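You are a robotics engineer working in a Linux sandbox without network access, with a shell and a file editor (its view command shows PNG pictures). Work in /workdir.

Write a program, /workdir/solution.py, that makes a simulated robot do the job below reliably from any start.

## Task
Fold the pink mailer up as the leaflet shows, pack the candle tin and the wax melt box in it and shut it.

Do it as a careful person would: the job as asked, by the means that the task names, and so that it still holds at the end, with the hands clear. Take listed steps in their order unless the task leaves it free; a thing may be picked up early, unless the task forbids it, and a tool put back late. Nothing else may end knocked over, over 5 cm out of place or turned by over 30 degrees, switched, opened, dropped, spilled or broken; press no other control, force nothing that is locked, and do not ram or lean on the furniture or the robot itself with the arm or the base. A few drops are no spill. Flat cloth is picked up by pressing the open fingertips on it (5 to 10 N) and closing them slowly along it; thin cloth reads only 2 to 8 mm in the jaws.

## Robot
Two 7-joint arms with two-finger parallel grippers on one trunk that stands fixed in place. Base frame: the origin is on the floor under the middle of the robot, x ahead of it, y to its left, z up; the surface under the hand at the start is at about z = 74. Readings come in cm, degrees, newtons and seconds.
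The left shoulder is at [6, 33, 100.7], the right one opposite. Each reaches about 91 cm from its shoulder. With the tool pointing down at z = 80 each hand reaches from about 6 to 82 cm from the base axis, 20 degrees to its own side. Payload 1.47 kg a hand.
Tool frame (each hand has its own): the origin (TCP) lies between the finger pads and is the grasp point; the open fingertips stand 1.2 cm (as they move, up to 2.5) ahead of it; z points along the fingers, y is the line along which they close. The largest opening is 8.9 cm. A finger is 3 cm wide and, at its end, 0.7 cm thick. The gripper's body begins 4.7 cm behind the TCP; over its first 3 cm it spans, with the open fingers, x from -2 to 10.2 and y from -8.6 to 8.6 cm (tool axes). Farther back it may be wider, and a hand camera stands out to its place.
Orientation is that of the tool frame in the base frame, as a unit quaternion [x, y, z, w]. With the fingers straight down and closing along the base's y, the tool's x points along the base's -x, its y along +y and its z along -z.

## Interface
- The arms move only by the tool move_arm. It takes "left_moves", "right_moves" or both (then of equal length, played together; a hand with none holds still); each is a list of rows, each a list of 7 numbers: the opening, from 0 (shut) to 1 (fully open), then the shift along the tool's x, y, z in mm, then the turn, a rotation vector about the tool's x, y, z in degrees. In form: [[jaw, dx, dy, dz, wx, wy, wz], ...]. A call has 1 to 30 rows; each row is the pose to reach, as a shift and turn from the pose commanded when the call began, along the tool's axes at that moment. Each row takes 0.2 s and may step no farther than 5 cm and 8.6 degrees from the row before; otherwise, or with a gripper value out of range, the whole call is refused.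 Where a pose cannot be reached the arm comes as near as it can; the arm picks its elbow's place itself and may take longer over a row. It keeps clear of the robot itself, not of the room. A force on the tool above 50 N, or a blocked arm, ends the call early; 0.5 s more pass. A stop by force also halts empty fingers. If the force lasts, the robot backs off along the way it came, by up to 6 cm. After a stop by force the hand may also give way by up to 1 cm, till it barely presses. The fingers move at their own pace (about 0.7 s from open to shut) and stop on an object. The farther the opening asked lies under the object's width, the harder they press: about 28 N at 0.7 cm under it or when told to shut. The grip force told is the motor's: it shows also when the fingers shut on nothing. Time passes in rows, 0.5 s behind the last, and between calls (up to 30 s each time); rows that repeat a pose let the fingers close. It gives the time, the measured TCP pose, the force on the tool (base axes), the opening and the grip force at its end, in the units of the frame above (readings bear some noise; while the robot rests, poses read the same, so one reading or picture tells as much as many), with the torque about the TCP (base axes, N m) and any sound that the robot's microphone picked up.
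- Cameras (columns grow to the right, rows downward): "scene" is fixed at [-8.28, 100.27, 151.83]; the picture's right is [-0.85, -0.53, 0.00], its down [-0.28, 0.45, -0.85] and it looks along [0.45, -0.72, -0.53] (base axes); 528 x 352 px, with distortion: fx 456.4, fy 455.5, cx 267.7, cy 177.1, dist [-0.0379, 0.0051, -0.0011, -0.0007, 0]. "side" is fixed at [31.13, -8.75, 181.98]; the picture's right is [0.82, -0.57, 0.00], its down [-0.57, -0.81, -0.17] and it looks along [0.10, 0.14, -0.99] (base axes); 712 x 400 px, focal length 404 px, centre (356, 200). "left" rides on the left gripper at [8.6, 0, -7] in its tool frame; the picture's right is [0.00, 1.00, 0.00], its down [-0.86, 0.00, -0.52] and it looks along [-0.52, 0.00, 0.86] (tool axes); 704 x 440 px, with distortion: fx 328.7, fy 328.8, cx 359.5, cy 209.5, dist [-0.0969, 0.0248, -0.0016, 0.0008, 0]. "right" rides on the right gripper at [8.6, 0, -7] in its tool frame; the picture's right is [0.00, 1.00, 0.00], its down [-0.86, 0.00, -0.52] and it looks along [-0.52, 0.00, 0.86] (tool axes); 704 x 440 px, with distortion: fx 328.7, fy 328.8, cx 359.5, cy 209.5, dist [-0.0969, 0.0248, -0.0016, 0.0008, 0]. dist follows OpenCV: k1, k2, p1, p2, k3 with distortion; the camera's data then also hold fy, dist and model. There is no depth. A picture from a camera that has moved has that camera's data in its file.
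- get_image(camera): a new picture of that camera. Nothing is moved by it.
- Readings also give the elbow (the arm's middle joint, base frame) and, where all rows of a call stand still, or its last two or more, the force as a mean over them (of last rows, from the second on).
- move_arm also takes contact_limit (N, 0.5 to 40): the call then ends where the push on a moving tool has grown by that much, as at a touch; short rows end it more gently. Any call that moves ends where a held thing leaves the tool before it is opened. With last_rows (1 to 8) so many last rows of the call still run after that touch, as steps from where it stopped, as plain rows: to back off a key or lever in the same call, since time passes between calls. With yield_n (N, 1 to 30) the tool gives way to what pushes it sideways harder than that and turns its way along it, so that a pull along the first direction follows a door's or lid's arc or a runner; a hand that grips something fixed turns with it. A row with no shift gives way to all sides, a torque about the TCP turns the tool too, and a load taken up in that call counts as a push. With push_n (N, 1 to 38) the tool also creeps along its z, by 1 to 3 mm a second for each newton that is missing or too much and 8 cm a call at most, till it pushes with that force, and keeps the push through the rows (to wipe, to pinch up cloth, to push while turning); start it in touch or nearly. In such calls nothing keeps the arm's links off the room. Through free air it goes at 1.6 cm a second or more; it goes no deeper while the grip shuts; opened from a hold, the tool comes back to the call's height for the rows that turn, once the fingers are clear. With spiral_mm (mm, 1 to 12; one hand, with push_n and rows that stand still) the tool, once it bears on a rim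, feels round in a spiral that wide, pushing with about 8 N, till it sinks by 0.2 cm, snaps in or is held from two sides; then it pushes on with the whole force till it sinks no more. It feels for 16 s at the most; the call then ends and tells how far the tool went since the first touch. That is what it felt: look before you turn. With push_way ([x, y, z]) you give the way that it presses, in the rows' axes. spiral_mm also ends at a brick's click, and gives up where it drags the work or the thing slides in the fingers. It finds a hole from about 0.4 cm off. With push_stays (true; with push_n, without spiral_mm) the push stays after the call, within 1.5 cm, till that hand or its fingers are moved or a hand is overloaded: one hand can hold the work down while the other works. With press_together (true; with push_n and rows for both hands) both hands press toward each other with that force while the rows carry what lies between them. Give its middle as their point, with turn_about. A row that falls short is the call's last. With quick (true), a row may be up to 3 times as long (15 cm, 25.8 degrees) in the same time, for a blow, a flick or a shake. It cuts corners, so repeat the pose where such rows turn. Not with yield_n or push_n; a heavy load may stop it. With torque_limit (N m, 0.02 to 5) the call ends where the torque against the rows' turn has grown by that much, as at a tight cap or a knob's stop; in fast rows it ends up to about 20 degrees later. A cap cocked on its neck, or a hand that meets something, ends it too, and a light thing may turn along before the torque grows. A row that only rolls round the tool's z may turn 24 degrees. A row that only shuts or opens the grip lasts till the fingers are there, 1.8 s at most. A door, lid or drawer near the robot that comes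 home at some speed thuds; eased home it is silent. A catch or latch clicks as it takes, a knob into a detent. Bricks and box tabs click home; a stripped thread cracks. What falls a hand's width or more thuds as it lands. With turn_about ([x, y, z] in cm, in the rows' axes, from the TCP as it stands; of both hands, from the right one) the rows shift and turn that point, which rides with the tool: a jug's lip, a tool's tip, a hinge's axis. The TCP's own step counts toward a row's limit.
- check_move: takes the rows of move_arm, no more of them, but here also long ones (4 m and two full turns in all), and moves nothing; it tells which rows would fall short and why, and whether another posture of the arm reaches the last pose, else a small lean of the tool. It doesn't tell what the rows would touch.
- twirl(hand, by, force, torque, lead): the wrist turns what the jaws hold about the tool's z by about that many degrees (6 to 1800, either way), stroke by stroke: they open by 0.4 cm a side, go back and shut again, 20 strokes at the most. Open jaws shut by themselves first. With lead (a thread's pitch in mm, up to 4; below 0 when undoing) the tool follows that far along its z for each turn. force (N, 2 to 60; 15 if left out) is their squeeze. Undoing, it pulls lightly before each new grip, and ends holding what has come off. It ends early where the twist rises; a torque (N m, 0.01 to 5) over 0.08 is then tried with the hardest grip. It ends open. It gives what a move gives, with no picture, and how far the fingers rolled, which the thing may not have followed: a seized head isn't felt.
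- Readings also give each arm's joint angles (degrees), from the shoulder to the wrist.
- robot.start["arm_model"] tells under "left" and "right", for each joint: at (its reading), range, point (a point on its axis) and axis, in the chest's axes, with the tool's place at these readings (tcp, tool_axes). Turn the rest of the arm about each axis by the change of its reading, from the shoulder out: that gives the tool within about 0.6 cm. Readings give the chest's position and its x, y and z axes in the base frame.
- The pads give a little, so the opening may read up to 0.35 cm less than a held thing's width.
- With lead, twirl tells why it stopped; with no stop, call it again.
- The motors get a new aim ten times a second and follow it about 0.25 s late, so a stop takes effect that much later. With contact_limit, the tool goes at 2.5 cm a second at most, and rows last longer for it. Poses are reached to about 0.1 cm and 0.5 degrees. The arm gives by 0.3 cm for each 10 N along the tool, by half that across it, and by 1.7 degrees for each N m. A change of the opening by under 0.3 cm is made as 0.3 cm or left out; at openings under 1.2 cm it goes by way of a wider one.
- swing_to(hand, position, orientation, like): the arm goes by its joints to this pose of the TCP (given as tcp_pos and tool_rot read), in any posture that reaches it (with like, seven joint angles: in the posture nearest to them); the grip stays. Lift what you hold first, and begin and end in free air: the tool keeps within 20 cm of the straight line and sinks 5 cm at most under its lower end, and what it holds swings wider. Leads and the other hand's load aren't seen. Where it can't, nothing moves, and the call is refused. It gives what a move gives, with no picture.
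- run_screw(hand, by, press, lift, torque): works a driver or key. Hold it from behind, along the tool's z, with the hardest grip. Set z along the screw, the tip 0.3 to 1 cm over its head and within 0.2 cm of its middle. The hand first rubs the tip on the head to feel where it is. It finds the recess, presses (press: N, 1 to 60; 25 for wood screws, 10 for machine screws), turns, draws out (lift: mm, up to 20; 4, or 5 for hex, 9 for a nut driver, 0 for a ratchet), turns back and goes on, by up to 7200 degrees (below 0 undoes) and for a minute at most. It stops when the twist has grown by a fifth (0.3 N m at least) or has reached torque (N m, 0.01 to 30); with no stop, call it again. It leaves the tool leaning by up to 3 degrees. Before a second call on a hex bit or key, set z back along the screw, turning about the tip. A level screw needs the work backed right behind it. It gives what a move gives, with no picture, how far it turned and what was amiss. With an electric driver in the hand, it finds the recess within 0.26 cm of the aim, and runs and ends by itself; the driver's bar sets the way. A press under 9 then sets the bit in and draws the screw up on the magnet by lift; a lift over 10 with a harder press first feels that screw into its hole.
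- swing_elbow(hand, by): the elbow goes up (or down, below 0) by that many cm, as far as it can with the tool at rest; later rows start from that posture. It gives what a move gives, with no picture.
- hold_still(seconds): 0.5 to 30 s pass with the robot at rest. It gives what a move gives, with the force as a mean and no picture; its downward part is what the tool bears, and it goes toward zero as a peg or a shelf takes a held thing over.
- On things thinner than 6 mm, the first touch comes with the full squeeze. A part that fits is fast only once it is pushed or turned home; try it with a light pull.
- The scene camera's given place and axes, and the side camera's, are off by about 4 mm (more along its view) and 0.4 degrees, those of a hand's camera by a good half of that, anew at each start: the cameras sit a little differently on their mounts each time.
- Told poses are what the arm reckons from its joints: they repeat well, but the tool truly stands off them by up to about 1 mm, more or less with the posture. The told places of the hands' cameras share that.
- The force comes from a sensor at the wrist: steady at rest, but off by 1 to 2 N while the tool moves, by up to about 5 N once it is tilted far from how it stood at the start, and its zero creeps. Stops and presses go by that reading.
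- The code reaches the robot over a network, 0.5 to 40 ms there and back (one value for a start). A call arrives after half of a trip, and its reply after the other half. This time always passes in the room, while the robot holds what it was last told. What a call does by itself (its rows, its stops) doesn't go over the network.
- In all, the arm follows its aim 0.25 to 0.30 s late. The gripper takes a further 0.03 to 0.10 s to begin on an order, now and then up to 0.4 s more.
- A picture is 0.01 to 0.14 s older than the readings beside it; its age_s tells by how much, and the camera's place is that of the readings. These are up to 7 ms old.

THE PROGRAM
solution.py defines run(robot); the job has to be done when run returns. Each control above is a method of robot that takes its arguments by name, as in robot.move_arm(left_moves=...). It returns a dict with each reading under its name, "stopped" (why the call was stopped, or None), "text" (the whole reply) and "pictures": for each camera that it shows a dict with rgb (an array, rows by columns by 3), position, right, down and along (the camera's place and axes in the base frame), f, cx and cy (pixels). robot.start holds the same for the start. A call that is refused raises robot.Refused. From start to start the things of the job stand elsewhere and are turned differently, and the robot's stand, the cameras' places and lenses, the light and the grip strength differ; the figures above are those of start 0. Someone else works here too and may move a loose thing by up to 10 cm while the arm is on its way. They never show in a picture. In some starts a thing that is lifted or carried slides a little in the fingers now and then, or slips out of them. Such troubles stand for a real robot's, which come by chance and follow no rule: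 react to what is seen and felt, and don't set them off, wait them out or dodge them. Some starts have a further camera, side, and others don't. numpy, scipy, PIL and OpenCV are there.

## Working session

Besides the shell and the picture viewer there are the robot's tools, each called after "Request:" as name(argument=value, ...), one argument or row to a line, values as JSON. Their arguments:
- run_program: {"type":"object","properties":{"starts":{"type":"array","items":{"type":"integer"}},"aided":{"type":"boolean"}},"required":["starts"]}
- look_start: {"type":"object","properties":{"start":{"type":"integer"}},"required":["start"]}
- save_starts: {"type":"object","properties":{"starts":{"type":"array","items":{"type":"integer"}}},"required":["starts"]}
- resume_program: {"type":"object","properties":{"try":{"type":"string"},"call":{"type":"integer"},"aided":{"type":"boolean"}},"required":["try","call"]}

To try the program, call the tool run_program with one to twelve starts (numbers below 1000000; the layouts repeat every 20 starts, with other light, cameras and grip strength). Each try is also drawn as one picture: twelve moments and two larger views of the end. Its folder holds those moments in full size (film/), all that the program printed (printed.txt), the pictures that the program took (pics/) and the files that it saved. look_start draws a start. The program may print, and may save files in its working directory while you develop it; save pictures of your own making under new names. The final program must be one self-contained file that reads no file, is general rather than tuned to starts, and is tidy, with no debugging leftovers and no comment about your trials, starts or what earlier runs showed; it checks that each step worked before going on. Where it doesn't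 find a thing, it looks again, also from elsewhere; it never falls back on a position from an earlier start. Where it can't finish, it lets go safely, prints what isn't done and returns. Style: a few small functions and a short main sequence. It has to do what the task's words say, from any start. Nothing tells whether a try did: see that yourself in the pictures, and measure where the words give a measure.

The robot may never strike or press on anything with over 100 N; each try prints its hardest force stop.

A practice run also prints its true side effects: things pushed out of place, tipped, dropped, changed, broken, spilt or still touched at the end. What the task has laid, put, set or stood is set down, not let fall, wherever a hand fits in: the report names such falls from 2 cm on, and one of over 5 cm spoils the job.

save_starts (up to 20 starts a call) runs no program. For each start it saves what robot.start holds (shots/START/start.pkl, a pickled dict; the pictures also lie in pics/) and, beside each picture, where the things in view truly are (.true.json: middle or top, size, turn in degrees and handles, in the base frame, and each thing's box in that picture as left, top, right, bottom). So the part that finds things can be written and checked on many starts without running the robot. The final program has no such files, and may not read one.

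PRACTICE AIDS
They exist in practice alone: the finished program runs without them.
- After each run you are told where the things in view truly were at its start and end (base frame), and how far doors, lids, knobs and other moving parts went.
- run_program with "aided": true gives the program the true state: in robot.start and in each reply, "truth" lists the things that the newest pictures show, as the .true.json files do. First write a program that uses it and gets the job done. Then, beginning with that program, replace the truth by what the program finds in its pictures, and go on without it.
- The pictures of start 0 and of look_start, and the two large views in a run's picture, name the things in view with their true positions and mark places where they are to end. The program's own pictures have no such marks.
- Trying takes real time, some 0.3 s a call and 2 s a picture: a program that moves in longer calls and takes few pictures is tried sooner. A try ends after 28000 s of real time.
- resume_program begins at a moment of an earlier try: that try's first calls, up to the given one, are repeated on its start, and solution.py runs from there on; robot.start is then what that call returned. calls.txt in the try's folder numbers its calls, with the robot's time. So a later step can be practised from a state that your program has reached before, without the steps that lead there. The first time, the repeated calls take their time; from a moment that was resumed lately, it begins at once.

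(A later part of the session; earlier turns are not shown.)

View /workdir/runs/066_start29/film.png

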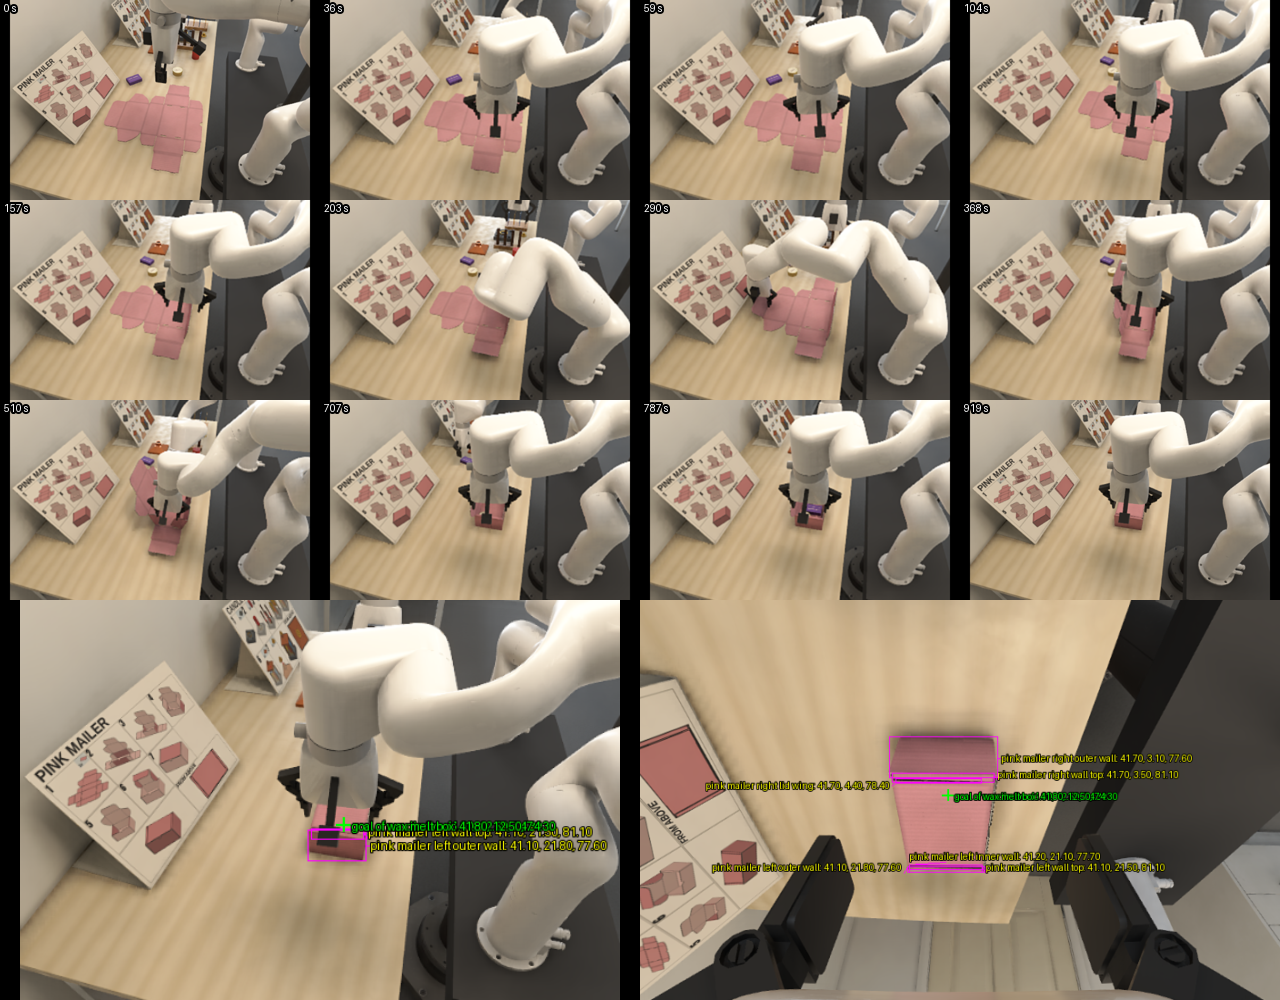

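Request:
run_program(
  starts=[41,43,47,51,52,53,54,58,60,69,75,77],
  aided=true,
)

```text
start 41: the program ran to its end; ended at 875 s after 360 calls; force stops 1, the hardest at 50 N; side effects: none; picture: runs/070_start41/film.png
truly, at the start (base frame, cm): pink mailer middle [37.1, 20.8, 74.1], turned -58.0 degrees; candle tin middle [31.9, -3.4, 75.3], turned -163.0 degrees; pink mailer inside top [37.5, 21.1, 74.3], turned -58.0 degrees; wax melt box middle [61.8, 5.3, 75.0], turned -104.0 degrees; pink mailer right inner wall middle [47.8, 3.6, 74.1], turned to 0.0 degrees (shut 90.0, open 0.0); pink mailer right wall top middle [45.9, 6.8, 74.1], turned to 0.0 degrees (shut 90.0, open 0.0); pink mailer right outer wall middle [43.9, 10.0, 74.1], turned to -0.0 degrees (shut 90.0, open 0.0); pink mailer right front ear middle [35.6, 6.3, 74.1], turned to -0.0 degrees (shut 90.0, open 0.0); pink mailer back wall middle [44.9, 25.7, 74.1], turned to -0.0 degrees (shut 90.0, open 0.0); pink mailer left back ear middle [38.7, 35.4, 74.1], turned to 0.0 degrees (shut 90.0, open 0.0); pink mailer left outer wall middle [30.4, 31.7, 74.1], turned to -0.0 degrees (shut 90.0, open 0.0); pink mailer right back ear middle [50.8, 15.8, 74.1], turned to 0.0 degrees (shut 90.0, open 0.0); red pillar candle middle [35.9, -29.0, 77.5], turned 90.0 degrees; pink mailer left wall top middle [28.4, 34.9, 74.1], turned to 0.0 degrees (shut 90.0, open 0.0); pink mailer front wall middle [29.4, 16.1, 74.1], turned to 0.0 degrees (shut 90.0, open 0.0); pink mailer left front ear middle [23.4, 25.9, 74.1], turned to -0.0 degrees (shut 90.0, open 0.0)
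truly, at the end (base frame, cm): pink mailer middle [41.6, 12.0, 74.1], turned -92.0 degrees; candle tin middle [44.4, 17.3, 75.6], turned -81.0 degrees; pink mailer inside top [42.0, 12.0, 74.3], turned -92.0 degrees; wax melt box middle [41.0, 11.3, 75.3], turned -2.0 degrees; pink mailer left wall top middle [41.8, 21.0, 81.1], turned to 84.7 degrees (shut 90.0, open 0.0); pink mailer right wall top middle [41.3, 3.0, 81.1], turned to 86.9 degrees (shut 90.0, open 0.0); pink mailer left lid wing middle [41.9, 20.2, 78.4], turned to 90.7 degrees (shut 90.0, open 0.0); pink mailer left outer wall middle [41.8, 21.4, 77.6], turned to 89.6 degrees (shut 90.0, open 0.0); pink mailer left front ear middle [38.7, 21.1, 77.5], turned to 89.5 degrees (shut 90.0, open 0.0); pink mailer left inner wall middle [41.8, 20.6, 77.7], turned to 94.7 degrees (shut 90.0, open 0.0); pink mailer right lid wing middle [41.5, 4.0, 78.4], turned to 93.4 degrees (shut 90.0, open 0.0); pink mailer right outer wall middle [41.3, 2.7, 77.6], turned to 89.6 degrees (shut 90.0, open 0.0); pink mailer right front ear middle [38.2, 3.1, 77.5], turned to 89.5 degrees (shut 90.0, open 0.0); pink mailer right inner wall middle [41.3, 3.4, 77.7], turned to 92.5 degrees (shut 90.0, open 0.0); pink mailer left back ear middle [44.9, 20.9, 77.4], turned to 89.5 degrees (shut 90.0, open 0.0); pink mailer right back ear middle [44.4, 2.9, 77.4], turned to 89.5 degrees (shut 90.0, open 0.0)
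truly, parts that move: pink mailer right inner wall turns from 90 (shut) to 0 (open) degrees: 0 at the start, 0 to 124.2 on the way, 92.5 at the end; pink mailer right wall top turns from 90 (shut) to 0 (open) degrees: 0 at the start, -0.6 to 89.7 on the way, 86.9 at the end; pink mailer right outer wall turns from 90 (shut) to 0 (open) degrees: -0 at the start, -5.1 to 92.9 on the way, 89.6 at the end; pink mailer right front ear turns from 90 (shut) to 0 (open) degrees: -0 at the start, -3 to 138.8 on the way, 89.5 at the end; pink mailer back wall turns from 90 (shut) to 0 (open) degrees: -0 at the start, -0 to 135.8 on the way, 89.6 at the end; pink mailer left back ear turns from 90 (shut) to 0 (open) degrees: 0 at the start, -1.4 to 149.2 on the way, 89.5 at the end; pink mailer left outer wall turns from 90 (shut) to 0 (open) degrees: -0 at the start, -0.1 to 90.4 on the way, 89.6 at the end; pink mailer right back ear turns from 90 (shut) to 0 (open) degrees: 0 at the start, -1.7 to 136.5 on the way, 89.5 at the end
Setback: stopped in row 6 (left hand): the force on the tool passed its limit at 50 N (the readings are from after the stop); the commanded pose is now the measured one
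The mailer is folded, packed and shut.

start 43: the program ran to its end; ended at 859 s after 353 calls; force stops 0; side effects: none; picture: runs/070_start43/film.png
truly, at the start (base frame, cm): pink mailer middle [33.7, 13.7, 74.1], turned -107.0 degrees; candle tin middle [28.4, -18.3, 75.3], turned -98.0 degrees; pink mailer inside top [34.1, 13.5, 74.3], turned -107.0 degrees; wax melt box middle [37.5, -13.2, 75.0], turned -47.0 degrees; pink mailer right lid wing middle [48.0, -1.8, 74.1], turned to 0.0 degrees (shut 90.0, open 0.0); pink mailer left lid wing middle [54.1, 18.9, 74.1], turned to 0.0 degrees (shut 90.0, open 0.0); leaflet middle [78.1, 19.1, 87.3], turned -90.0 degrees; pink mailer left back ear middle [45.6, 22.1, 74.1], turned to 0.0 degrees (shut 90.0, open 0.0); pink mailer right back ear middle [39.1, 0.1, 74.1], turned to 0.0 degrees (shut 90.0, open 0.0); pink mailer left inner wall middle [39.5, 33.1, 74.1], turned to 0.0 degrees (shut 90.0, open 0.0); red pillar candle middle [30.9, -34.0, 77.5], turned 90.0 degrees; pink mailer right inner wall middle [28.0, -5.8, 74.1], turned to 0.0 degrees (shut 90.0, open 0.0); pink mailer left wall top middle [38.5, 29.6, 74.1], turned to 0.0 degrees (shut 90.0, open 0.0); pink mailer right wall top middle [29.0, -2.2, 74.1], turned to 0.0 degrees (shut 90.0, open 0.0); pink mailer left outer wall middle [37.4, 25.9, 74.1], turned to -0.0 degrees (shut 90.0, open 0.0); pink mailer right outer wall middle [30.1, 1.4, 74.1], turned to -0.0 degrees (shut 90.0, open 0.0)
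truly, at the end (base frame, cm): pink mailer middle [41.4, 12.2, 74.1], turned -89.0 degrees; candle tin middle [43.8, 17.4, 75.6], turned 5.0 degrees; pink mailer inside top [41.8, 12.2, 74.3], turned -89.0 degrees; wax melt box middle [40.8, 11.4, 75.3], turned 2.0 degrees; pink mailer left wall top middle [41.2, 21.2, 81.1], turned to 81.3 degrees (shut 90.0, open 0.0); pink mailer right wall top middle [41.7, 3.2, 81.1], turned to 86.7 degrees (shut 90.0, open 0.0); pink mailer left lid wing middle [41.3, 20.3, 78.4], turned to 92.0 degrees (shut 90.0, open 0.0); pink mailer left outer wall middle [41.2, 21.5, 77.6], turned to 89.7 degrees (shut 90.0, open 0.0); pink mailer right lid wing middle [41.7, 4.2, 78.4], turned to 93.9 degrees (shut 90.0, open 0.0); pink mailer right outer wall middle [41.7, 2.8, 77.6], turned to 89.6 degrees (shut 90.0, open 0.0); pink mailer left inner wall middle [41.2, 20.8, 77.8], turned to 98.0 degrees (shut 90.0, open 0.0); pink mailer left front ear middle [38.0, 21.1, 77.5], turned to 89.5 degrees (shut 90.0, open 0.0); pink mailer right front ear middle [38.5, 3.1, 77.5], turned to 89.5 degrees (shut 90.0, open 0.0); pink mailer right inner wall middle [41.6, 3.5, 77.7], turned to 92.7 degrees (shut 90.0, open 0.0); pink mailer left back ear middle [44.3, 21.3, 77.4], turned to 89.5 degrees (shut 90.0, open 0.0); pink mailer right back ear middle [44.7, 3.3, 77.4], turned to 89.5 degrees (shut 90.0, open 0.0)
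truly, parts that move: pink mailer right lid wing turns from 90 (shut) to 0 (open) degrees: 0 at the start, 0 to 159.1 on the way, 93.9 at the end; pink mailer left lid wing turns from 90 (shut) to 0 (open) degrees: 0 at the start, -2.4 to 159.5 on the way, 92 at the end; pink mailer left back ear turns from 90 (shut) to 0 (open) degrees: 0 at the start, -1.3 to 149.5 on the way, 89.5 at the end; pink mailer right back ear turns from 90 (shut) to 0 (open) degrees: 0 at the start, -2.4 to 138.8 on the way, 89.5 at the end; pink mailer left inner wall turns from 90 (shut) to 0 (open) degrees: 0 at the start, 0 to 120.3 on the way, 98 at the end; pink mailer right inner wall turns from 90 (shut) to 0 (open) degrees: 0 at the start, 0 to 122.9 on the way, 92.7 at the end; pink mailer left wall top turns from 90 (shut) to 0 (open) degrees: 0 at the start, -0.8 to 82.8 on the way, 81.3 at the end; pink mailer right wall top turns from 90 (shut) to 0 (open) degrees: 0 at the start, -0.8 to 89.6 on the way, 86.7 at the end
The mailer is folded, packed and shut.

start 47: the program ran to its end; ended at 817 s after 326 calls; force stops 0; side effects: none; picture: runs/070_start47/film.png
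truly, at the start (base frame, cm): pink mailer middle [34.7, 5.0, 74.1], turned -85.0 degrees; candle tin middle [47.1, -19.6, 75.3], turned -72.0 degrees; pink mailer inside top [35.1, 5.1, 74.3], turned -85.0 degrees; wax melt box middle [33.5, -30.1, 75.0], turned 132.0 degrees; pink mailer left back ear middle [42.5, 17.3, 74.1], turned to 0.0 degrees (shut 90.0, open 0.0); pink mailer back wall middle [43.8, 5.9, 74.1], turned to -0.0 degrees (shut 90.0, open 0.0); pink mailer left lid wing middle [51.6, 17.4, 74.1], turned to 0.0 degrees (shut 90.0, open 0.0); pink mailer lid middle [52.7, 6.7, 74.1], turned to -0.0 degrees (shut 90.0, open 0.0); pink mailer left outer wall middle [33.5, 17.8, 74.1], turned to -0.0 degrees (shut 90.0, open 0.0); pink mailer left wall top middle [33.1, 21.5, 74.1], turned to 0.0 degrees (shut 90.0, open 0.0); pink mailer tuck flap middle [61.2, 7.5, 74.1], turned to -0.0 degrees (shut 90.0, open 0.0); pink mailer left inner wall middle [32.8, 25.2, 74.1], turned to 0.0 degrees (shut 90.0, open 0.0); pink mailer right back ear middle [44.7, -5.6, 74.1], turned to 0.0 degrees (shut 90.0, open 0.0); pink mailer right lid wing middle [53.7, -4.0, 74.1], turned to 0.0 degrees (shut 90.0, open 0.0); pink mailer left front ear middle [24.7, 15.6, 74.1], turned to -0.0 degrees (shut 90.0, open 0.0); pink mailer front wall middle [25.7, 4.2, 74.1], turned to -0.0 degrees (shut 90.0, open 0.0)
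truly, at the end (base frame, cm): pink mailer middle [41.5, 12.4, 74.1], turned -88.0 degrees; candle tin middle [44.1, 17.8, 75.6], turned 49.0 degrees; pink mailer inside top [41.9, 12.4, 74.3], turned -88.0 degrees; wax melt box middle [41.1, 11.7, 75.3], turned -178.0 degrees; pink mailer right wall top middle [41.8, 3.4, 81.1], turned to 85.8 degrees (shut 90.0, open 0.0); pink mailer left wall top middle [41.2, 21.4, 81.1], turned to 84.5 degrees (shut 90.0, open 0.0); pink mailer right lid wing middle [41.8, 4.3, 78.4], turned to 91.6 degrees (shut 90.0, open 0.0); pink mailer left lid wing middle [41.4, 20.6, 78.4], turned to 90.7 degrees (shut 90.0, open 0.0); pink mailer right outer wall middle [41.8, 3.0, 77.6], turned to 89.6 degrees (shut 90.0, open 0.0); pink mailer left outer wall middle [41.2, 21.7, 77.6], turned to 89.6 degrees (shut 90.0, open 0.0); pink mailer right front ear middle [38.6, 3.3, 77.5], turned to 89.5 degrees (shut 90.0, open 0.0); pink mailer right inner wall middle [41.8, 3.7, 77.7], turned to 93.5 degrees (shut 90.0, open 0.0); pink mailer left front ear middle [38.1, 21.3, 77.5], turned to 89.5 degrees (shut 90.0, open 0.0); pink mailer left inner wall middle [41.3, 21.0, 77.7], turned to 94.9 degrees (shut 90.0, open 0.0); pink mailer right back ear middle [44.8, 3.5, 77.4], turned to 89.5 degrees (shut 90.0, open 0.0); pink mailer left back ear middle [44.3, 21.5, 77.4], turned to 89.5 degrees (shut 90.0, open 0.0)
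truly, parts that move: pink mailer left back ear turns from 90 (shut) to 0 (open) degrees: 0 at the start, -1.2 to 147.2 on the way, 89.5 at the end; pink mailer back wall turns from 90 (shut) to 0 (open) degrees: -0 at the start, -0 to 136.7 on the way, 90.3 at the end; pink mailer left lid wing turns from 90 (shut) to 0 (open) degrees: 0 at the start, -1.8 to 163.1 on the way, 90.7 at the end; pink mailer lid turns from 90 (shut) to 0 (open) degrees: -0 at the start, -2.4 to 90.1 on the way, 90.1 at the end; pink mailer left outer wall turns from 90 (shut) to 0 (open) degrees: -0 at the start, -0.1 to 90.4 on the way, 89.6 at the end; pink mailer left wall top turns from 90 (shut) to 0 (open) degrees: 0 at the start, -1 to 86.3 on the way, 84.5 at the end; pink mailer tuck flap turns from 90 (shut) to 0 (open) degrees: -0 at the start, -40.2 to 114.6 on the way, 89.6 at the end; pink mailer left inner wall turns from 90 (shut) to 0 (open) degrees: 0 at the start, 0 to 121.6 on the way, 94.9 at the end
The mailer is folded, packed and shut.

start 51: the program ran to its end; ended at 877 s after 357 calls; force stops 0; side effects: none; picture: runs/070_start51/film.png
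truly, at the start (base frame, cm): pink mailer middle [36.4, 23.0, 74.1], turned -70.0 degrees; candle tin middle [57.9, 8.4, 75.3], turned 80.0 degrees; pink mailer inside top [36.7, 23.1, 74.3], turned -70.0 degrees; wax melt box middle [51.4, -16.0, 75.0], turned 52.0 degrees; pink mailer right inner wall middle [43.2, 3.9, 74.1], turned to 0.0 degrees (shut 90.0, open 0.0); pink mailer right wall top middle [41.9, 7.4, 74.1], turned to 0.0 degrees (shut 90.0, open 0.0); pink mailer right outer wall middle [40.7, 10.9, 74.1], turned to -0.0 degrees (shut 90.0, open 0.0); pink mailer right back ear middle [48.7, 15.2, 74.1], turned to 0.0 degrees (shut 90.0, open 0.0); pink mailer right front ear middle [31.8, 9.1, 74.1], turned to -0.0 degrees (shut 90.0, open 0.0); pink mailer back wall middle [44.9, 26.1, 74.1], turned to -0.0 degrees (shut 90.0, open 0.0); pink mailer left outer wall middle [32.0, 35.0, 74.1], turned to -0.0 degrees (shut 90.0, open 0.0); pink mailer left back ear middle [40.9, 36.9, 74.1], turned to 0.0 degrees (shut 90.0, open 0.0); pink mailer right lid wing middle [57.0, 18.9, 74.1], turned to 0.0 degrees (shut 90.0, open 0.0); pink mailer front wall middle [27.8, 19.9, 74.1], turned to 0.0 degrees (shut 90.0, open 0.0); pink mailer left wall top middle [30.8, 38.6, 74.1], turned to 0.0 degrees (shut 90.0, open 0.0); pink mailer left front ear middle [24.0, 30.8, 74.1], turned to -0.0 degrees (shut 90.0, open 0.0)
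truly, at the end (base frame, cm): pink mailer middle [41.5, 12.2, 74.1], turned -89.0 degrees; candle tin middle [43.9, 17.6, 75.6], turned -176.0 degrees; pink mailer inside top [41.9, 12.2, 74.3], turned -89.0 degrees; wax melt box middle [40.9, 11.5, 75.3], turned -180.0 degrees; pink mailer left wall top middle [41.4, 21.2, 81.1], turned to 78.3 degrees (shut 90.0, open 0.0); pink mailer right wall top middle [41.6, 3.1, 81.1], turned to 87.9 degrees (shut 90.0, open 0.0); pink mailer left lid wing middle [41.5, 20.4, 78.4], turned to 89.5 degrees (shut 90.0, open 0.0); pink mailer right lid wing middle [41.6, 4.1, 78.4], turned to 92.7 degrees (shut 90.0, open 0.0); pink mailer left outer wall middle [41.4, 21.5, 77.6], turned to 89.7 degrees (shut 90.0, open 0.0); pink mailer right outer wall middle [41.6, 2.8, 77.6], turned to 89.6 degrees (shut 90.0, open 0.0); pink mailer left inner wall middle [41.4, 20.8, 77.8], turned to 101.0 degrees (shut 90.0, open 0.0); pink mailer left front ear middle [38.2, 21.1, 77.5], turned to 89.5 degrees (shut 90.0, open 0.0); pink mailer right front ear middle [38.4, 3.1, 77.5], turned to 89.5 degrees (shut 90.0, open 0.0); pink mailer right inner wall middle [41.6, 3.5, 77.7], turned to 91.5 degrees (shut 90.0, open 0.0); pink mailer left back ear middle [44.4, 21.2, 77.4], turned to 89.5 degrees (shut 90.0, open 0.0); pink mailer right back ear middle [44.6, 3.2, 77.4], turned to 89.5 degrees (shut 90.0, open 0.0)
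truly, parts that move: pink mailer right inner wall turns from 90 (shut) to 0 (open) degrees: 0 at the start, 0 to 123.6 on the way, 91.5 at the end; pink mailer right wall top turns from 90 (shut) to 0 (open) degrees: 0 at the start, -0.8 to 91 on the way, 87.9 at the end; pink mailer right outer wall turns from 90 (shut) to 0 (open) degrees: -0 at the start, -2.9 to 96.5 on the way, 89.6 at the end; pink mailer right back ear turns from 90 (shut) to 0 (open) degrees: 0 at the start, -2.3 to 140 on the way, 89.5 at the end; pink mailer right front ear turns from 90 (shut) to 0 (open) degrees: -0 at the start, -3.5 to 140.8 on the way, 89.5 at the end; pink mailer back wall turns from 90 (shut) to 0 (open) degrees: -0 at the start, -0 to 136.2 on the way, 89.5 at the end; pink mailer left outer wall turns from 90 (shut) to 0 (open) degrees: -0 at the start, -0.1 to 90.4 on the way, 89.7 at the end; pink mailer left back ear turns from 90 (shut) to 0 (open) degrees: 0 at the start, -1.3 to 151.4 on the way, 89.5 at the end
The mailer is folded, packed and shut.

start 52: the program ran to its end; ended at 919 s after 369 calls; force stops 0; side effects: none; picture: runs/070_start52/film.png
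truly, at the start (base frame, cm): pink mailer middle [36.9, 20.5, 74.1], turned -77.0 degrees; candle tin middle [30.8, -1.6, 75.3], turned -97.0 degrees; pink mailer inside top [37.3, 20.6, 74.3], turned -77.0 degrees; wax melt box middle [34.6, -19.0, 75.0], turned 8.0 degrees; pink mailer left lid wing middle [52.1, 35.0, 74.1], turned to 0.0 degrees (shut 90.0, open 0.0); pink mailer left back ear middle [43.1, 33.7, 74.1], turned to 0.0 degrees (shut 90.0, open 0.0); pink mailer left wall top middle [33.2, 36.7, 74.1], turned to 0.0 degrees (shut 90.0, open 0.0); pink mailer lid middle [54.5, 24.5, 74.1], turned to -0.0 degrees (shut 90.0, open 0.0); pink mailer left inner wall middle [32.4, 40.3, 74.1], turned to 0.0 degrees (shut 90.0, open 0.0); pink mailer left outer wall middle [34.1, 33.0, 74.1], turned to -0.0 degrees (shut 90.0, open 0.0); pink mailer back wall middle [45.8, 22.5, 74.1], turned to -0.0 degrees (shut 90.0, open 0.0); pink mailer tuck flap middle [62.9, 26.4, 74.1], turned to -0.0 degrees (shut 90.0, open 0.0); pink mailer right inner wall middle [41.4, 0.7, 74.1], turned to 0.0 degrees (shut 90.0, open 0.0); pink mailer right wall top middle [40.6, 4.3, 74.1], turned to 0.0 degrees (shut 90.0, open 0.0); pink mailer left front ear middle [25.6, 29.7, 74.1], turned to -0.0 degrees (shut 90.0, open 0.0); pink mailer right outer wall middle [39.8, 8.0, 74.1], turned to -0.0 degrees (shut 90.0, open 0.0)
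truly, at the end (base frame, cm): pink mailer middle [41.3, 12.1, 74.1], turned -90.0 degrees; candle tin middle [44.0, 17.4, 75.6], turned -15.0 degrees; pink mailer inside top [41.7, 12.1, 74.3], turned -90.0 degrees; wax melt box middle [40.7, 11.5, 75.3], turned 180.0 degrees; pink mailer left wall top middle [41.3, 21.1, 81.1], turned to 83.2 degrees (shut 90.0, open 0.0); pink mailer right wall top middle [41.3, 3.0, 81.1], turned to 85.5 degrees (shut 90.0, open 0.0); pink mailer left lid wing middle [41.4, 20.3, 78.4], turned to 90.3 degrees (shut 90.0, open 0.0); pink mailer right lid wing middle [41.4, 4.0, 78.4], turned to 92.8 degrees (shut 90.0, open 0.0); pink mailer left outer wall middle [41.4, 21.4, 77.6], turned to 89.6 degrees (shut 90.0, open 0.0); pink mailer right outer wall middle [41.3, 2.7, 77.6], turned to 89.6 degrees (shut 90.0, open 0.0); pink mailer left inner wall middle [41.3, 20.7, 77.7], turned to 96.1 degrees (shut 90.0, open 0.0); pink mailer left front ear middle [38.2, 21.1, 77.5], turned to 89.5 degrees (shut 90.0, open 0.0); pink mailer right front ear middle [38.1, 3.1, 77.5], turned to 89.5 degrees (shut 90.0, open 0.0); pink mailer right inner wall middle [41.3, 3.4, 77.7], turned to 93.9 degrees (shut 90.0, open 0.0); pink mailer left back ear middle [44.4, 21.1, 77.4], turned to 89.5 degrees (shut 90.0, open 0.0); pink mailer right back ear middle [44.4, 3.0, 77.4], turned to 89.5 degrees (shut 90.0, open 0.0)
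truly, parts that move: pink mailer left lid wing turns from 90 (shut) to 0 (open) degrees: 0 at the start, -1.9 to 160.7 on the way, 90.3 at the end; pink mailer left back ear turns from 90 (shut) to 0 (open) degrees: 0 at the start, -1.3 to 149.5 on the way, 89.5 at the end; pink mailer left wall top turns from 90 (shut) to 0 (open) degrees: 0 at the start, -1.1 to 84.9 on the way, 83.2 at the end; pink mailer lid turns from 90 (shut) to 0 (open) degrees: -0 at the start, -2.3 to 89.8 on the way, 89.8 at the end; pink mailer left inner wall turns from 90 (shut) to 0 (open) degrees: 0 at the start, 0 to 121.6 on the way, 96.1 at the end; pink mailer left outer wall turns from 90 (shut) to 0 (open) degrees: -0 at the start, -0.1 to 90.4 on the way, 89.6 at the end; pink mailer back wall turns from 90 (shut) to 0 (open) degrees: -0 at the start, -0 to 135.9 on the way, 90.1 at the end; pink mailer tuck flap turns from 90 (shut) to 0 (open) degrees: -0 at the start, -35.5 to 113 on the way, 89.9 at the end
Setback: the edge slipped off the pad
The mailer is folded, packed and shut.

start 53: the program ran to its end; ended at 862 s after 352 calls; force stops 0; side effects: none; picture: runs/070_start53/film.png
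truly, at the start (base frame, cm): pink mailer middle [37.6, 18.8, 74.1], turned -74.0 degrees; candle tin middle [58.3, -2.2, 75.3], turned -8.0 degrees; pink mailer inside top [38.0, 18.9, 74.3], turned -74.0 degrees; wax melt box middle [31.1, -21.4, 75.0], turned -34.0 degrees; pink mailer left lid wing middle [52.1, 34.0, 74.1], turned to 0.0 degrees (shut 90.0, open 0.0); pink mailer lid middle [55.0, 23.6, 74.1], turned to -0.0 degrees (shut 90.0, open 0.0); pink mailer tuck flap middle [63.2, 25.9, 74.1], turned to -0.0 degrees (shut 90.0, open 0.0); pink mailer left back ear middle [43.1, 32.3, 74.1], turned to 0.0 degrees (shut 90.0, open 0.0); pink mailer back wall middle [46.4, 21.2, 74.1], turned to -0.0 degrees (shut 90.0, open 0.0); pink mailer right inner wall middle [43.0, -0.8, 74.1], turned to 0.0 degrees (shut 90.0, open 0.0); leaflet middle [79.6, 25.4, 87.3], turned -91.0 degrees; pink mailer right lid wing middle [57.9, 13.3, 74.1], turned to 0.0 degrees (shut 90.0, open 0.0); pink mailer right wall top middle [42.0, 2.8, 74.1], turned to 0.0 degrees (shut 90.0, open 0.0); pink mailer left outer wall middle [34.2, 31.1, 74.1], turned to -0.0 degrees (shut 90.0, open 0.0); pink mailer left wall top middle [33.1, 34.8, 74.1], turned to 0.0 degrees (shut 90.0, open 0.0); pink mailer right outer wall middle [41.0, 6.5, 74.1], turned to -0.0 degrees (shut 90.0, open 0.0)
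truly, at the end (base frame, cm): pink mailer middle [41.5, 12.0, 74.1], turned -90.0 degrees; candle tin middle [44.0, 17.5, 75.6], turned 94.0 degrees; pink mailer inside top [41.9, 12.0, 74.3], turned -90.0 degrees; wax melt box middle [41.0, 11.5, 75.3], turned 0.0 degrees; pink mailer left wall top middle [41.5, 21.1, 81.1], turned to 79.0 degrees (shut 90.0, open 0.0); pink mailer right wall top middle [41.6, 3.0, 81.1], turned to 86.2 degrees (shut 90.0, open 0.0); pink mailer left lid wing middle [41.6, 20.3, 78.4], turned to 89.1 degrees (shut 90.0, open 0.0); pink mailer right lid wing middle [41.7, 4.0, 78.4], turned to 92.5 degrees (shut 90.0, open 0.0); pink mailer left outer wall middle [41.5, 21.4, 77.6], turned to 89.7 degrees (shut 90.0, open 0.0); pink mailer right outer wall middle [41.6, 2.7, 77.6], turned to 89.6 degrees (shut 90.0, open 0.0); pink mailer left inner wall middle [41.5, 20.7, 77.8], turned to 100.3 degrees (shut 90.0, open 0.0); pink mailer left front ear middle [38.3, 21.0, 77.5], turned to 89.5 degrees (shut 90.0, open 0.0); pink mailer right front ear middle [38.4, 3.0, 77.5], turned to 89.5 degrees (shut 90.0, open 0.0); pink mailer right inner wall middle [41.6, 3.4, 77.7], turned to 93.1 degrees (shut 90.0, open 0.0); pink mailer left back ear middle [44.6, 21.1, 77.4], turned to 89.5 degrees (shut 90.0, open 0.0); pink mailer right back ear middle [44.7, 3.0, 77.4], turned to 89.5 degrees (shut 90.0, open 0.0)
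truly, parts that move: pink mailer left lid wing turns from 90 (shut) to 0 (open) degrees: 0 at the start, -1.4 to 157.4 on the way, 89.1 at the end; pink mailer lid turns from 90 (shut) to 0 (open) degrees: -0 at the start, -1.2 to 90.2 on the way, 90.2 at the end; pink mailer tuck flap turns from 90 (shut) to 0 (open) degrees: -0 at the start, -38.3 to 110.4 on the way, 89.5 at the end; pink mailer left back ear turns from 90 (shut) to 0 (open) degrees: 0 at the start, -1.3 to 147.1 on the way, 89.5 at the end; pink mailer back wall turns from 90 (shut) to 0 (open) degrees: -0 at the start, -0 to 136.1 on the way, 90 at the end; pink mailer right inner wall turns from 90 (shut) to 0 (open) degrees: 0 at the start, 0 to 124.1 on the way, 93.1 at the end; pink mailer right lid wing turns from 90 (shut) to 0 (open) degrees: 0 at the start, 0 to 157.9 on the way, 92.5 at the end; pink mailer right wall top turns from 90 (shut) to 0 (open) degrees: 0 at the start, -0.7 to 89.6 on the way, 86.2 at the end
The mailer is folded, packed and shut.

start 54: the program ran to its end; ended at 830 s after 331 calls; force stops 0; side effects: none; picture: runs/070_start54/film.png
truly, at the start (base frame, cm): pink mailer middle [41.7, 26.0, 74.1], turned -76.0 degrees; candle tin middle [58.6, -13.1, 75.3], turned -72.0 degrees; pink mailer inside top [42.1, 26.1, 74.3], turned -76.0 degrees; wax melt box middle [48.5, -10.5, 75.0], turned 150.0 degrees; pink mailer front wall middle [32.9, 23.7, 74.1], turned to 0.0 degrees (shut 90.0, open 0.0); pink mailer back wall middle [50.5, 28.2, 74.1], turned to -0.0 degrees (shut 90.0, open 0.0); pink mailer right outer wall middle [44.9, 13.6, 74.1], turned to -0.0 degrees (shut 90.0, open 0.0); pink mailer right front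 ear middle [35.8, 12.6, 74.1], turned to -0.0 degrees (shut 90.0, open 0.0); pink mailer left front ear middle [30.1, 34.9, 74.1], turned to -0.0 degrees (shut 90.0, open 0.0); pink mailer left outer wall middle [38.5, 38.4, 74.1], turned to -0.0 degrees (shut 90.0, open 0.0); pink mailer right back ear middle [53.2, 17.0, 74.1], turned to 0.0 degrees (shut 90.0, open 0.0); pink mailer right wall top middle [45.8, 9.9, 74.1], turned to 0.0 degrees (shut 90.0, open 0.0); pink mailer left back ear middle [47.5, 39.3, 74.1], turned to 0.0 degrees (shut 90.0, open 0.0); pink mailer left wall top middle [37.5, 42.0, 74.1], turned to 0.0 degrees (shut 90.0, open 0.0); pink mailer right inner wall middle [46.7, 6.3, 74.1], turned to 0.0 degrees (shut 90.0, open 0.0); pink mailer lid middle [59.1, 30.5, 74.1], turned to -0.0 degrees (shut 90.0, open 0.0)
truly, at the end (base frame, cm): pink mailer middle [41.7, 12.1, 74.1], turned -90.0 degrees; candle tin middle [44.4, 17.5, 75.6], turned -14.0 degrees; pink mailer inside top [42.1, 12.1, 74.3], turned -90.0 degrees; wax melt box middle [41.3, 11.6, 75.3], turned -180.0 degrees; pink mailer right wall top middle [41.7, 3.0, 81.1], turned to 86.1 degrees (shut 90.0, open 0.0); pink mailer left wall top middle [41.6, 21.1, 81.1], turned to 82.8 degrees (shut 90.0, open 0.0); pink mailer left lid wing middle [41.7, 20.3, 78.4], turned to 89.1 degrees (shut 90.0, open 0.0); pink mailer right lid wing middle [41.8, 4.0, 78.3], turned to 92.3 degrees (shut 90.0, open 0.0); pink mailer right outer wall middle [41.7, 2.7, 77.6], turned to 89.6 degrees (shut 90.0, open 0.0); pink mailer left outer wall middle [41.6, 21.4, 77.6], turned to 89.6 degrees (shut 90.0, open 0.0); pink mailer right front ear middle [38.6, 3.0, 77.5], turned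 to 89.5 degrees (shut 90.0, open 0.0); pink mailer right inner wall middle [41.7, 3.4, 77.7], turned to 93.3 degrees (shut 90.0, open 0.0); pink mailer left inner wall middle [41.6, 20.7, 77.7], turned to 96.6 degrees (shut 90.0, open 0.0); pink mailer left front ear middle [38.5, 21.1, 77.5], turned to 89.5 degrees (shut 90.0, open 0.0); pink mailer right back ear middle [44.8, 3.1, 77.4], turned to 89.5 degrees (shut 90.0, open 0.0); pink mailer left back ear middle [44.7, 21.1, 77.4], turned to 89.5 degrees (shut 90.0, open 0.0)
truly, parts that move: pink mailer front wall turns from 90 (shut) to 0 (open) degrees: 0 at the start, 0 to 137.1 on the way, 89.2 at the end; pink mailer back wall turns from 90 (shut) to 0 (open) degrees: -0 at the start, -0 to 136.1 on the way, 90 at the end; pink mailer right outer wall turns from 90 (shut) to 0 (open) degrees: -0 at the start, -2.5 to 95.9 on the way, 89.6 at the end; pink mailer right front ear turns from 90 (shut) to 0 (open) degrees: -0 at the start, -4.5 to 139.1 on the way, 89.5 at the end; pink mailer left front ear turns from 90 (shut) to 0 (open) degrees: -0 at the start, -4.5 to 149.7 on the way, 89.5 at the end; pink mailer left outer wall turns from 90 (shut) to 0 (open) degrees: -0 at the start, -0.1 to 90.4 on the way, 89.6 at the end; pink mailer right back ear turns from 90 (shut) to 0 (open) degrees: 0 at the start, -3.1 to 141.4 on the way, 89.5 at the end; pink mailer right wall top turns from 90 (shut) to 0 (open) degrees: 0 at the start, -0.4 to 89.1 on the way, 86.1 at the end
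The mailer is folded, packed and shut.

start 58: the program ran to its end; ended at 875 s after 353 calls; force stops 0; side effects: none; picture: runs/070_start58/film.png
truly, at the start (base frame, cm): pink mailer middle [34.1, 26.0, 74.1], turned -95.0 degrees; candle tin middle [46.3, 1.1, 75.3], turned -3.0 degrees; pink mailer inside top [34.5, 26.0, 74.3], turned -95.0 degrees; wax melt box middle [31.0, -9.4, 75.0], turned -93.0 degrees; pink mailer left back ear middle [44.0, 36.7, 74.1], turned to 0.0 degrees (shut 90.0, open 0.0); pink mailer left lid wing middle [53.0, 35.2, 74.1], turned to 0.0 degrees (shut 90.0, open 0.0); pink mailer left outer wall middle [35.2, 38.8, 74.1], turned to -0.0 degrees (shut 90.0, open 0.0); pink mailer left wall top middle [35.5, 42.5, 74.1], turned to 0.0 degrees (shut 90.0, open 0.0); pink mailer right inner wall middle [32.4, 5.8, 74.1], turned to 0.0 degrees (shut 90.0, open 0.0); pink mailer right back ear middle [42.1, 13.8, 74.1], turned to 0.0 degrees (shut 90.0, open 0.0); pink mailer right lid wing middle [51.2, 13.8, 74.1], turned to 0.0 degrees (shut 90.0, open 0.0); pink mailer back wall middle [43.2, 25.3, 74.1], turned to -0.0 degrees (shut 90.0, open 0.0); pink mailer left inner wall middle [35.9, 46.3, 74.1], turned to 0.0 degrees (shut 90.0, open 0.0); pink mailer right wall top middle [32.7, 9.5, 74.1], turned to 0.0 degrees (shut 90.0, open 0.0); pink mailer lid middle [52.1, 24.5, 74.1], turned to -0.0 degrees (shut 90.0, open 0.0); pink mailer right outer wall middle [33.1, 13.3, 74.1], turned to -0.0 degrees (shut 90.0, open 0.0)
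truly, at the end (base frame, cm): pink mailer middle [41.8, 12.2, 74.1], turned -90.0 degrees; candle tin middle [44.3, 17.5, 75.6], turned 94.0 degrees; pink mailer inside top [42.2, 12.2, 74.3], turned -90.0 degrees; wax melt box middle [41.2, 11.5, 75.3], turned 0.0 degrees; pink mailer left wall top middle [41.8, 21.2, 81.1], turned to 81.5 degrees (shut 90.0, open 0.0); pink mailer right wall top middle [41.8, 3.1, 81.1], turned to 86.4 degrees (shut 90.0, open 0.0); pink mailer left lid wing middle [41.8, 20.4, 78.4], turned to 89.1 degrees (shut 90.0, open 0.0); pink mailer right lid wing middle [41.9, 4.2, 78.4], turned to 94.2 degrees (shut 90.0, open 0.0); pink mailer left outer wall middle [41.8, 21.5, 77.6], turned to 89.7 degrees (shut 90.0, open 0.0); pink mailer right outer wall middle [41.8, 2.8, 77.6], turned to 89.6 degrees (shut 90.0, open 0.0); pink mailer left inner wall middle [41.8, 20.8, 77.8], turned to 97.8 degrees (shut 90.0, open 0.0); pink mailer left front ear middle [38.6, 21.2, 77.5], turned to 89.5 degrees (shut 90.0, open 0.0); pink mailer right front ear middle [38.6, 3.2, 77.5], turned to 89.5 degrees (shut 90.0, open 0.0); pink mailer right inner wall middle [41.8, 3.5, 77.7], turned to 93.0 degrees (shut 90.0, open 0.0); pink mailer left back ear middle [44.8, 21.2, 77.4], turned to 89.5 degrees (shut 90.0, open 0.0); pink mailer right back ear middle [44.9, 3.2, 77.4], turned to 89.5 degrees (shut 90.0, open 0.0)
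truly, parts that move: pink mailer left back ear turns from 90 (shut) to 0 (open) degrees: 0 at the start, -1.3 to 149.1 on the way, 89.5 at the end; pink mailer left lid wing turns from 90 (shut) to 0 (open) degrees: 0 at the start, -1.5 to 163.8 on the way, 89.1 at the end; pink mailer left outer wall turns from 90 (shut) to 0 (open) degrees: -0 at the start, -0.1 to 90.4 on the way, 89.7 at the end; pink mailer left wall top turns from 90 (shut) to 0 (open) degrees: 0 at the start, -0.9 to 83.3 on the way, 81.5 at the end; pink mailer right inner wall turns from 90 (shut) to 0 (open) degrees: 0 at the start, 0 to 123.1 on the way, 93 at the end; pink mailer right back ear turns from 90 (shut) to 0 (open) degrees: 0 at the start, -2.5 to 137.5 on the way, 89.5 at the end; pink mailer right lid wing turns from 90 (shut) to 0 (open) degrees: 0 at the start, 0 to 159.6 on the way, 94.2 at the end; pink mailer back wall turns from 90 (shut) to 0 (open) degrees: -0 at the start, -0.1 to 136.3 on the way, 89.8 at the end
The mailer is folded, packed and shut.

start 60: the program ran to its end; ended at 823 s after 326 calls; force stops 0; side effects: none; picture: runs/070_start60/film.png
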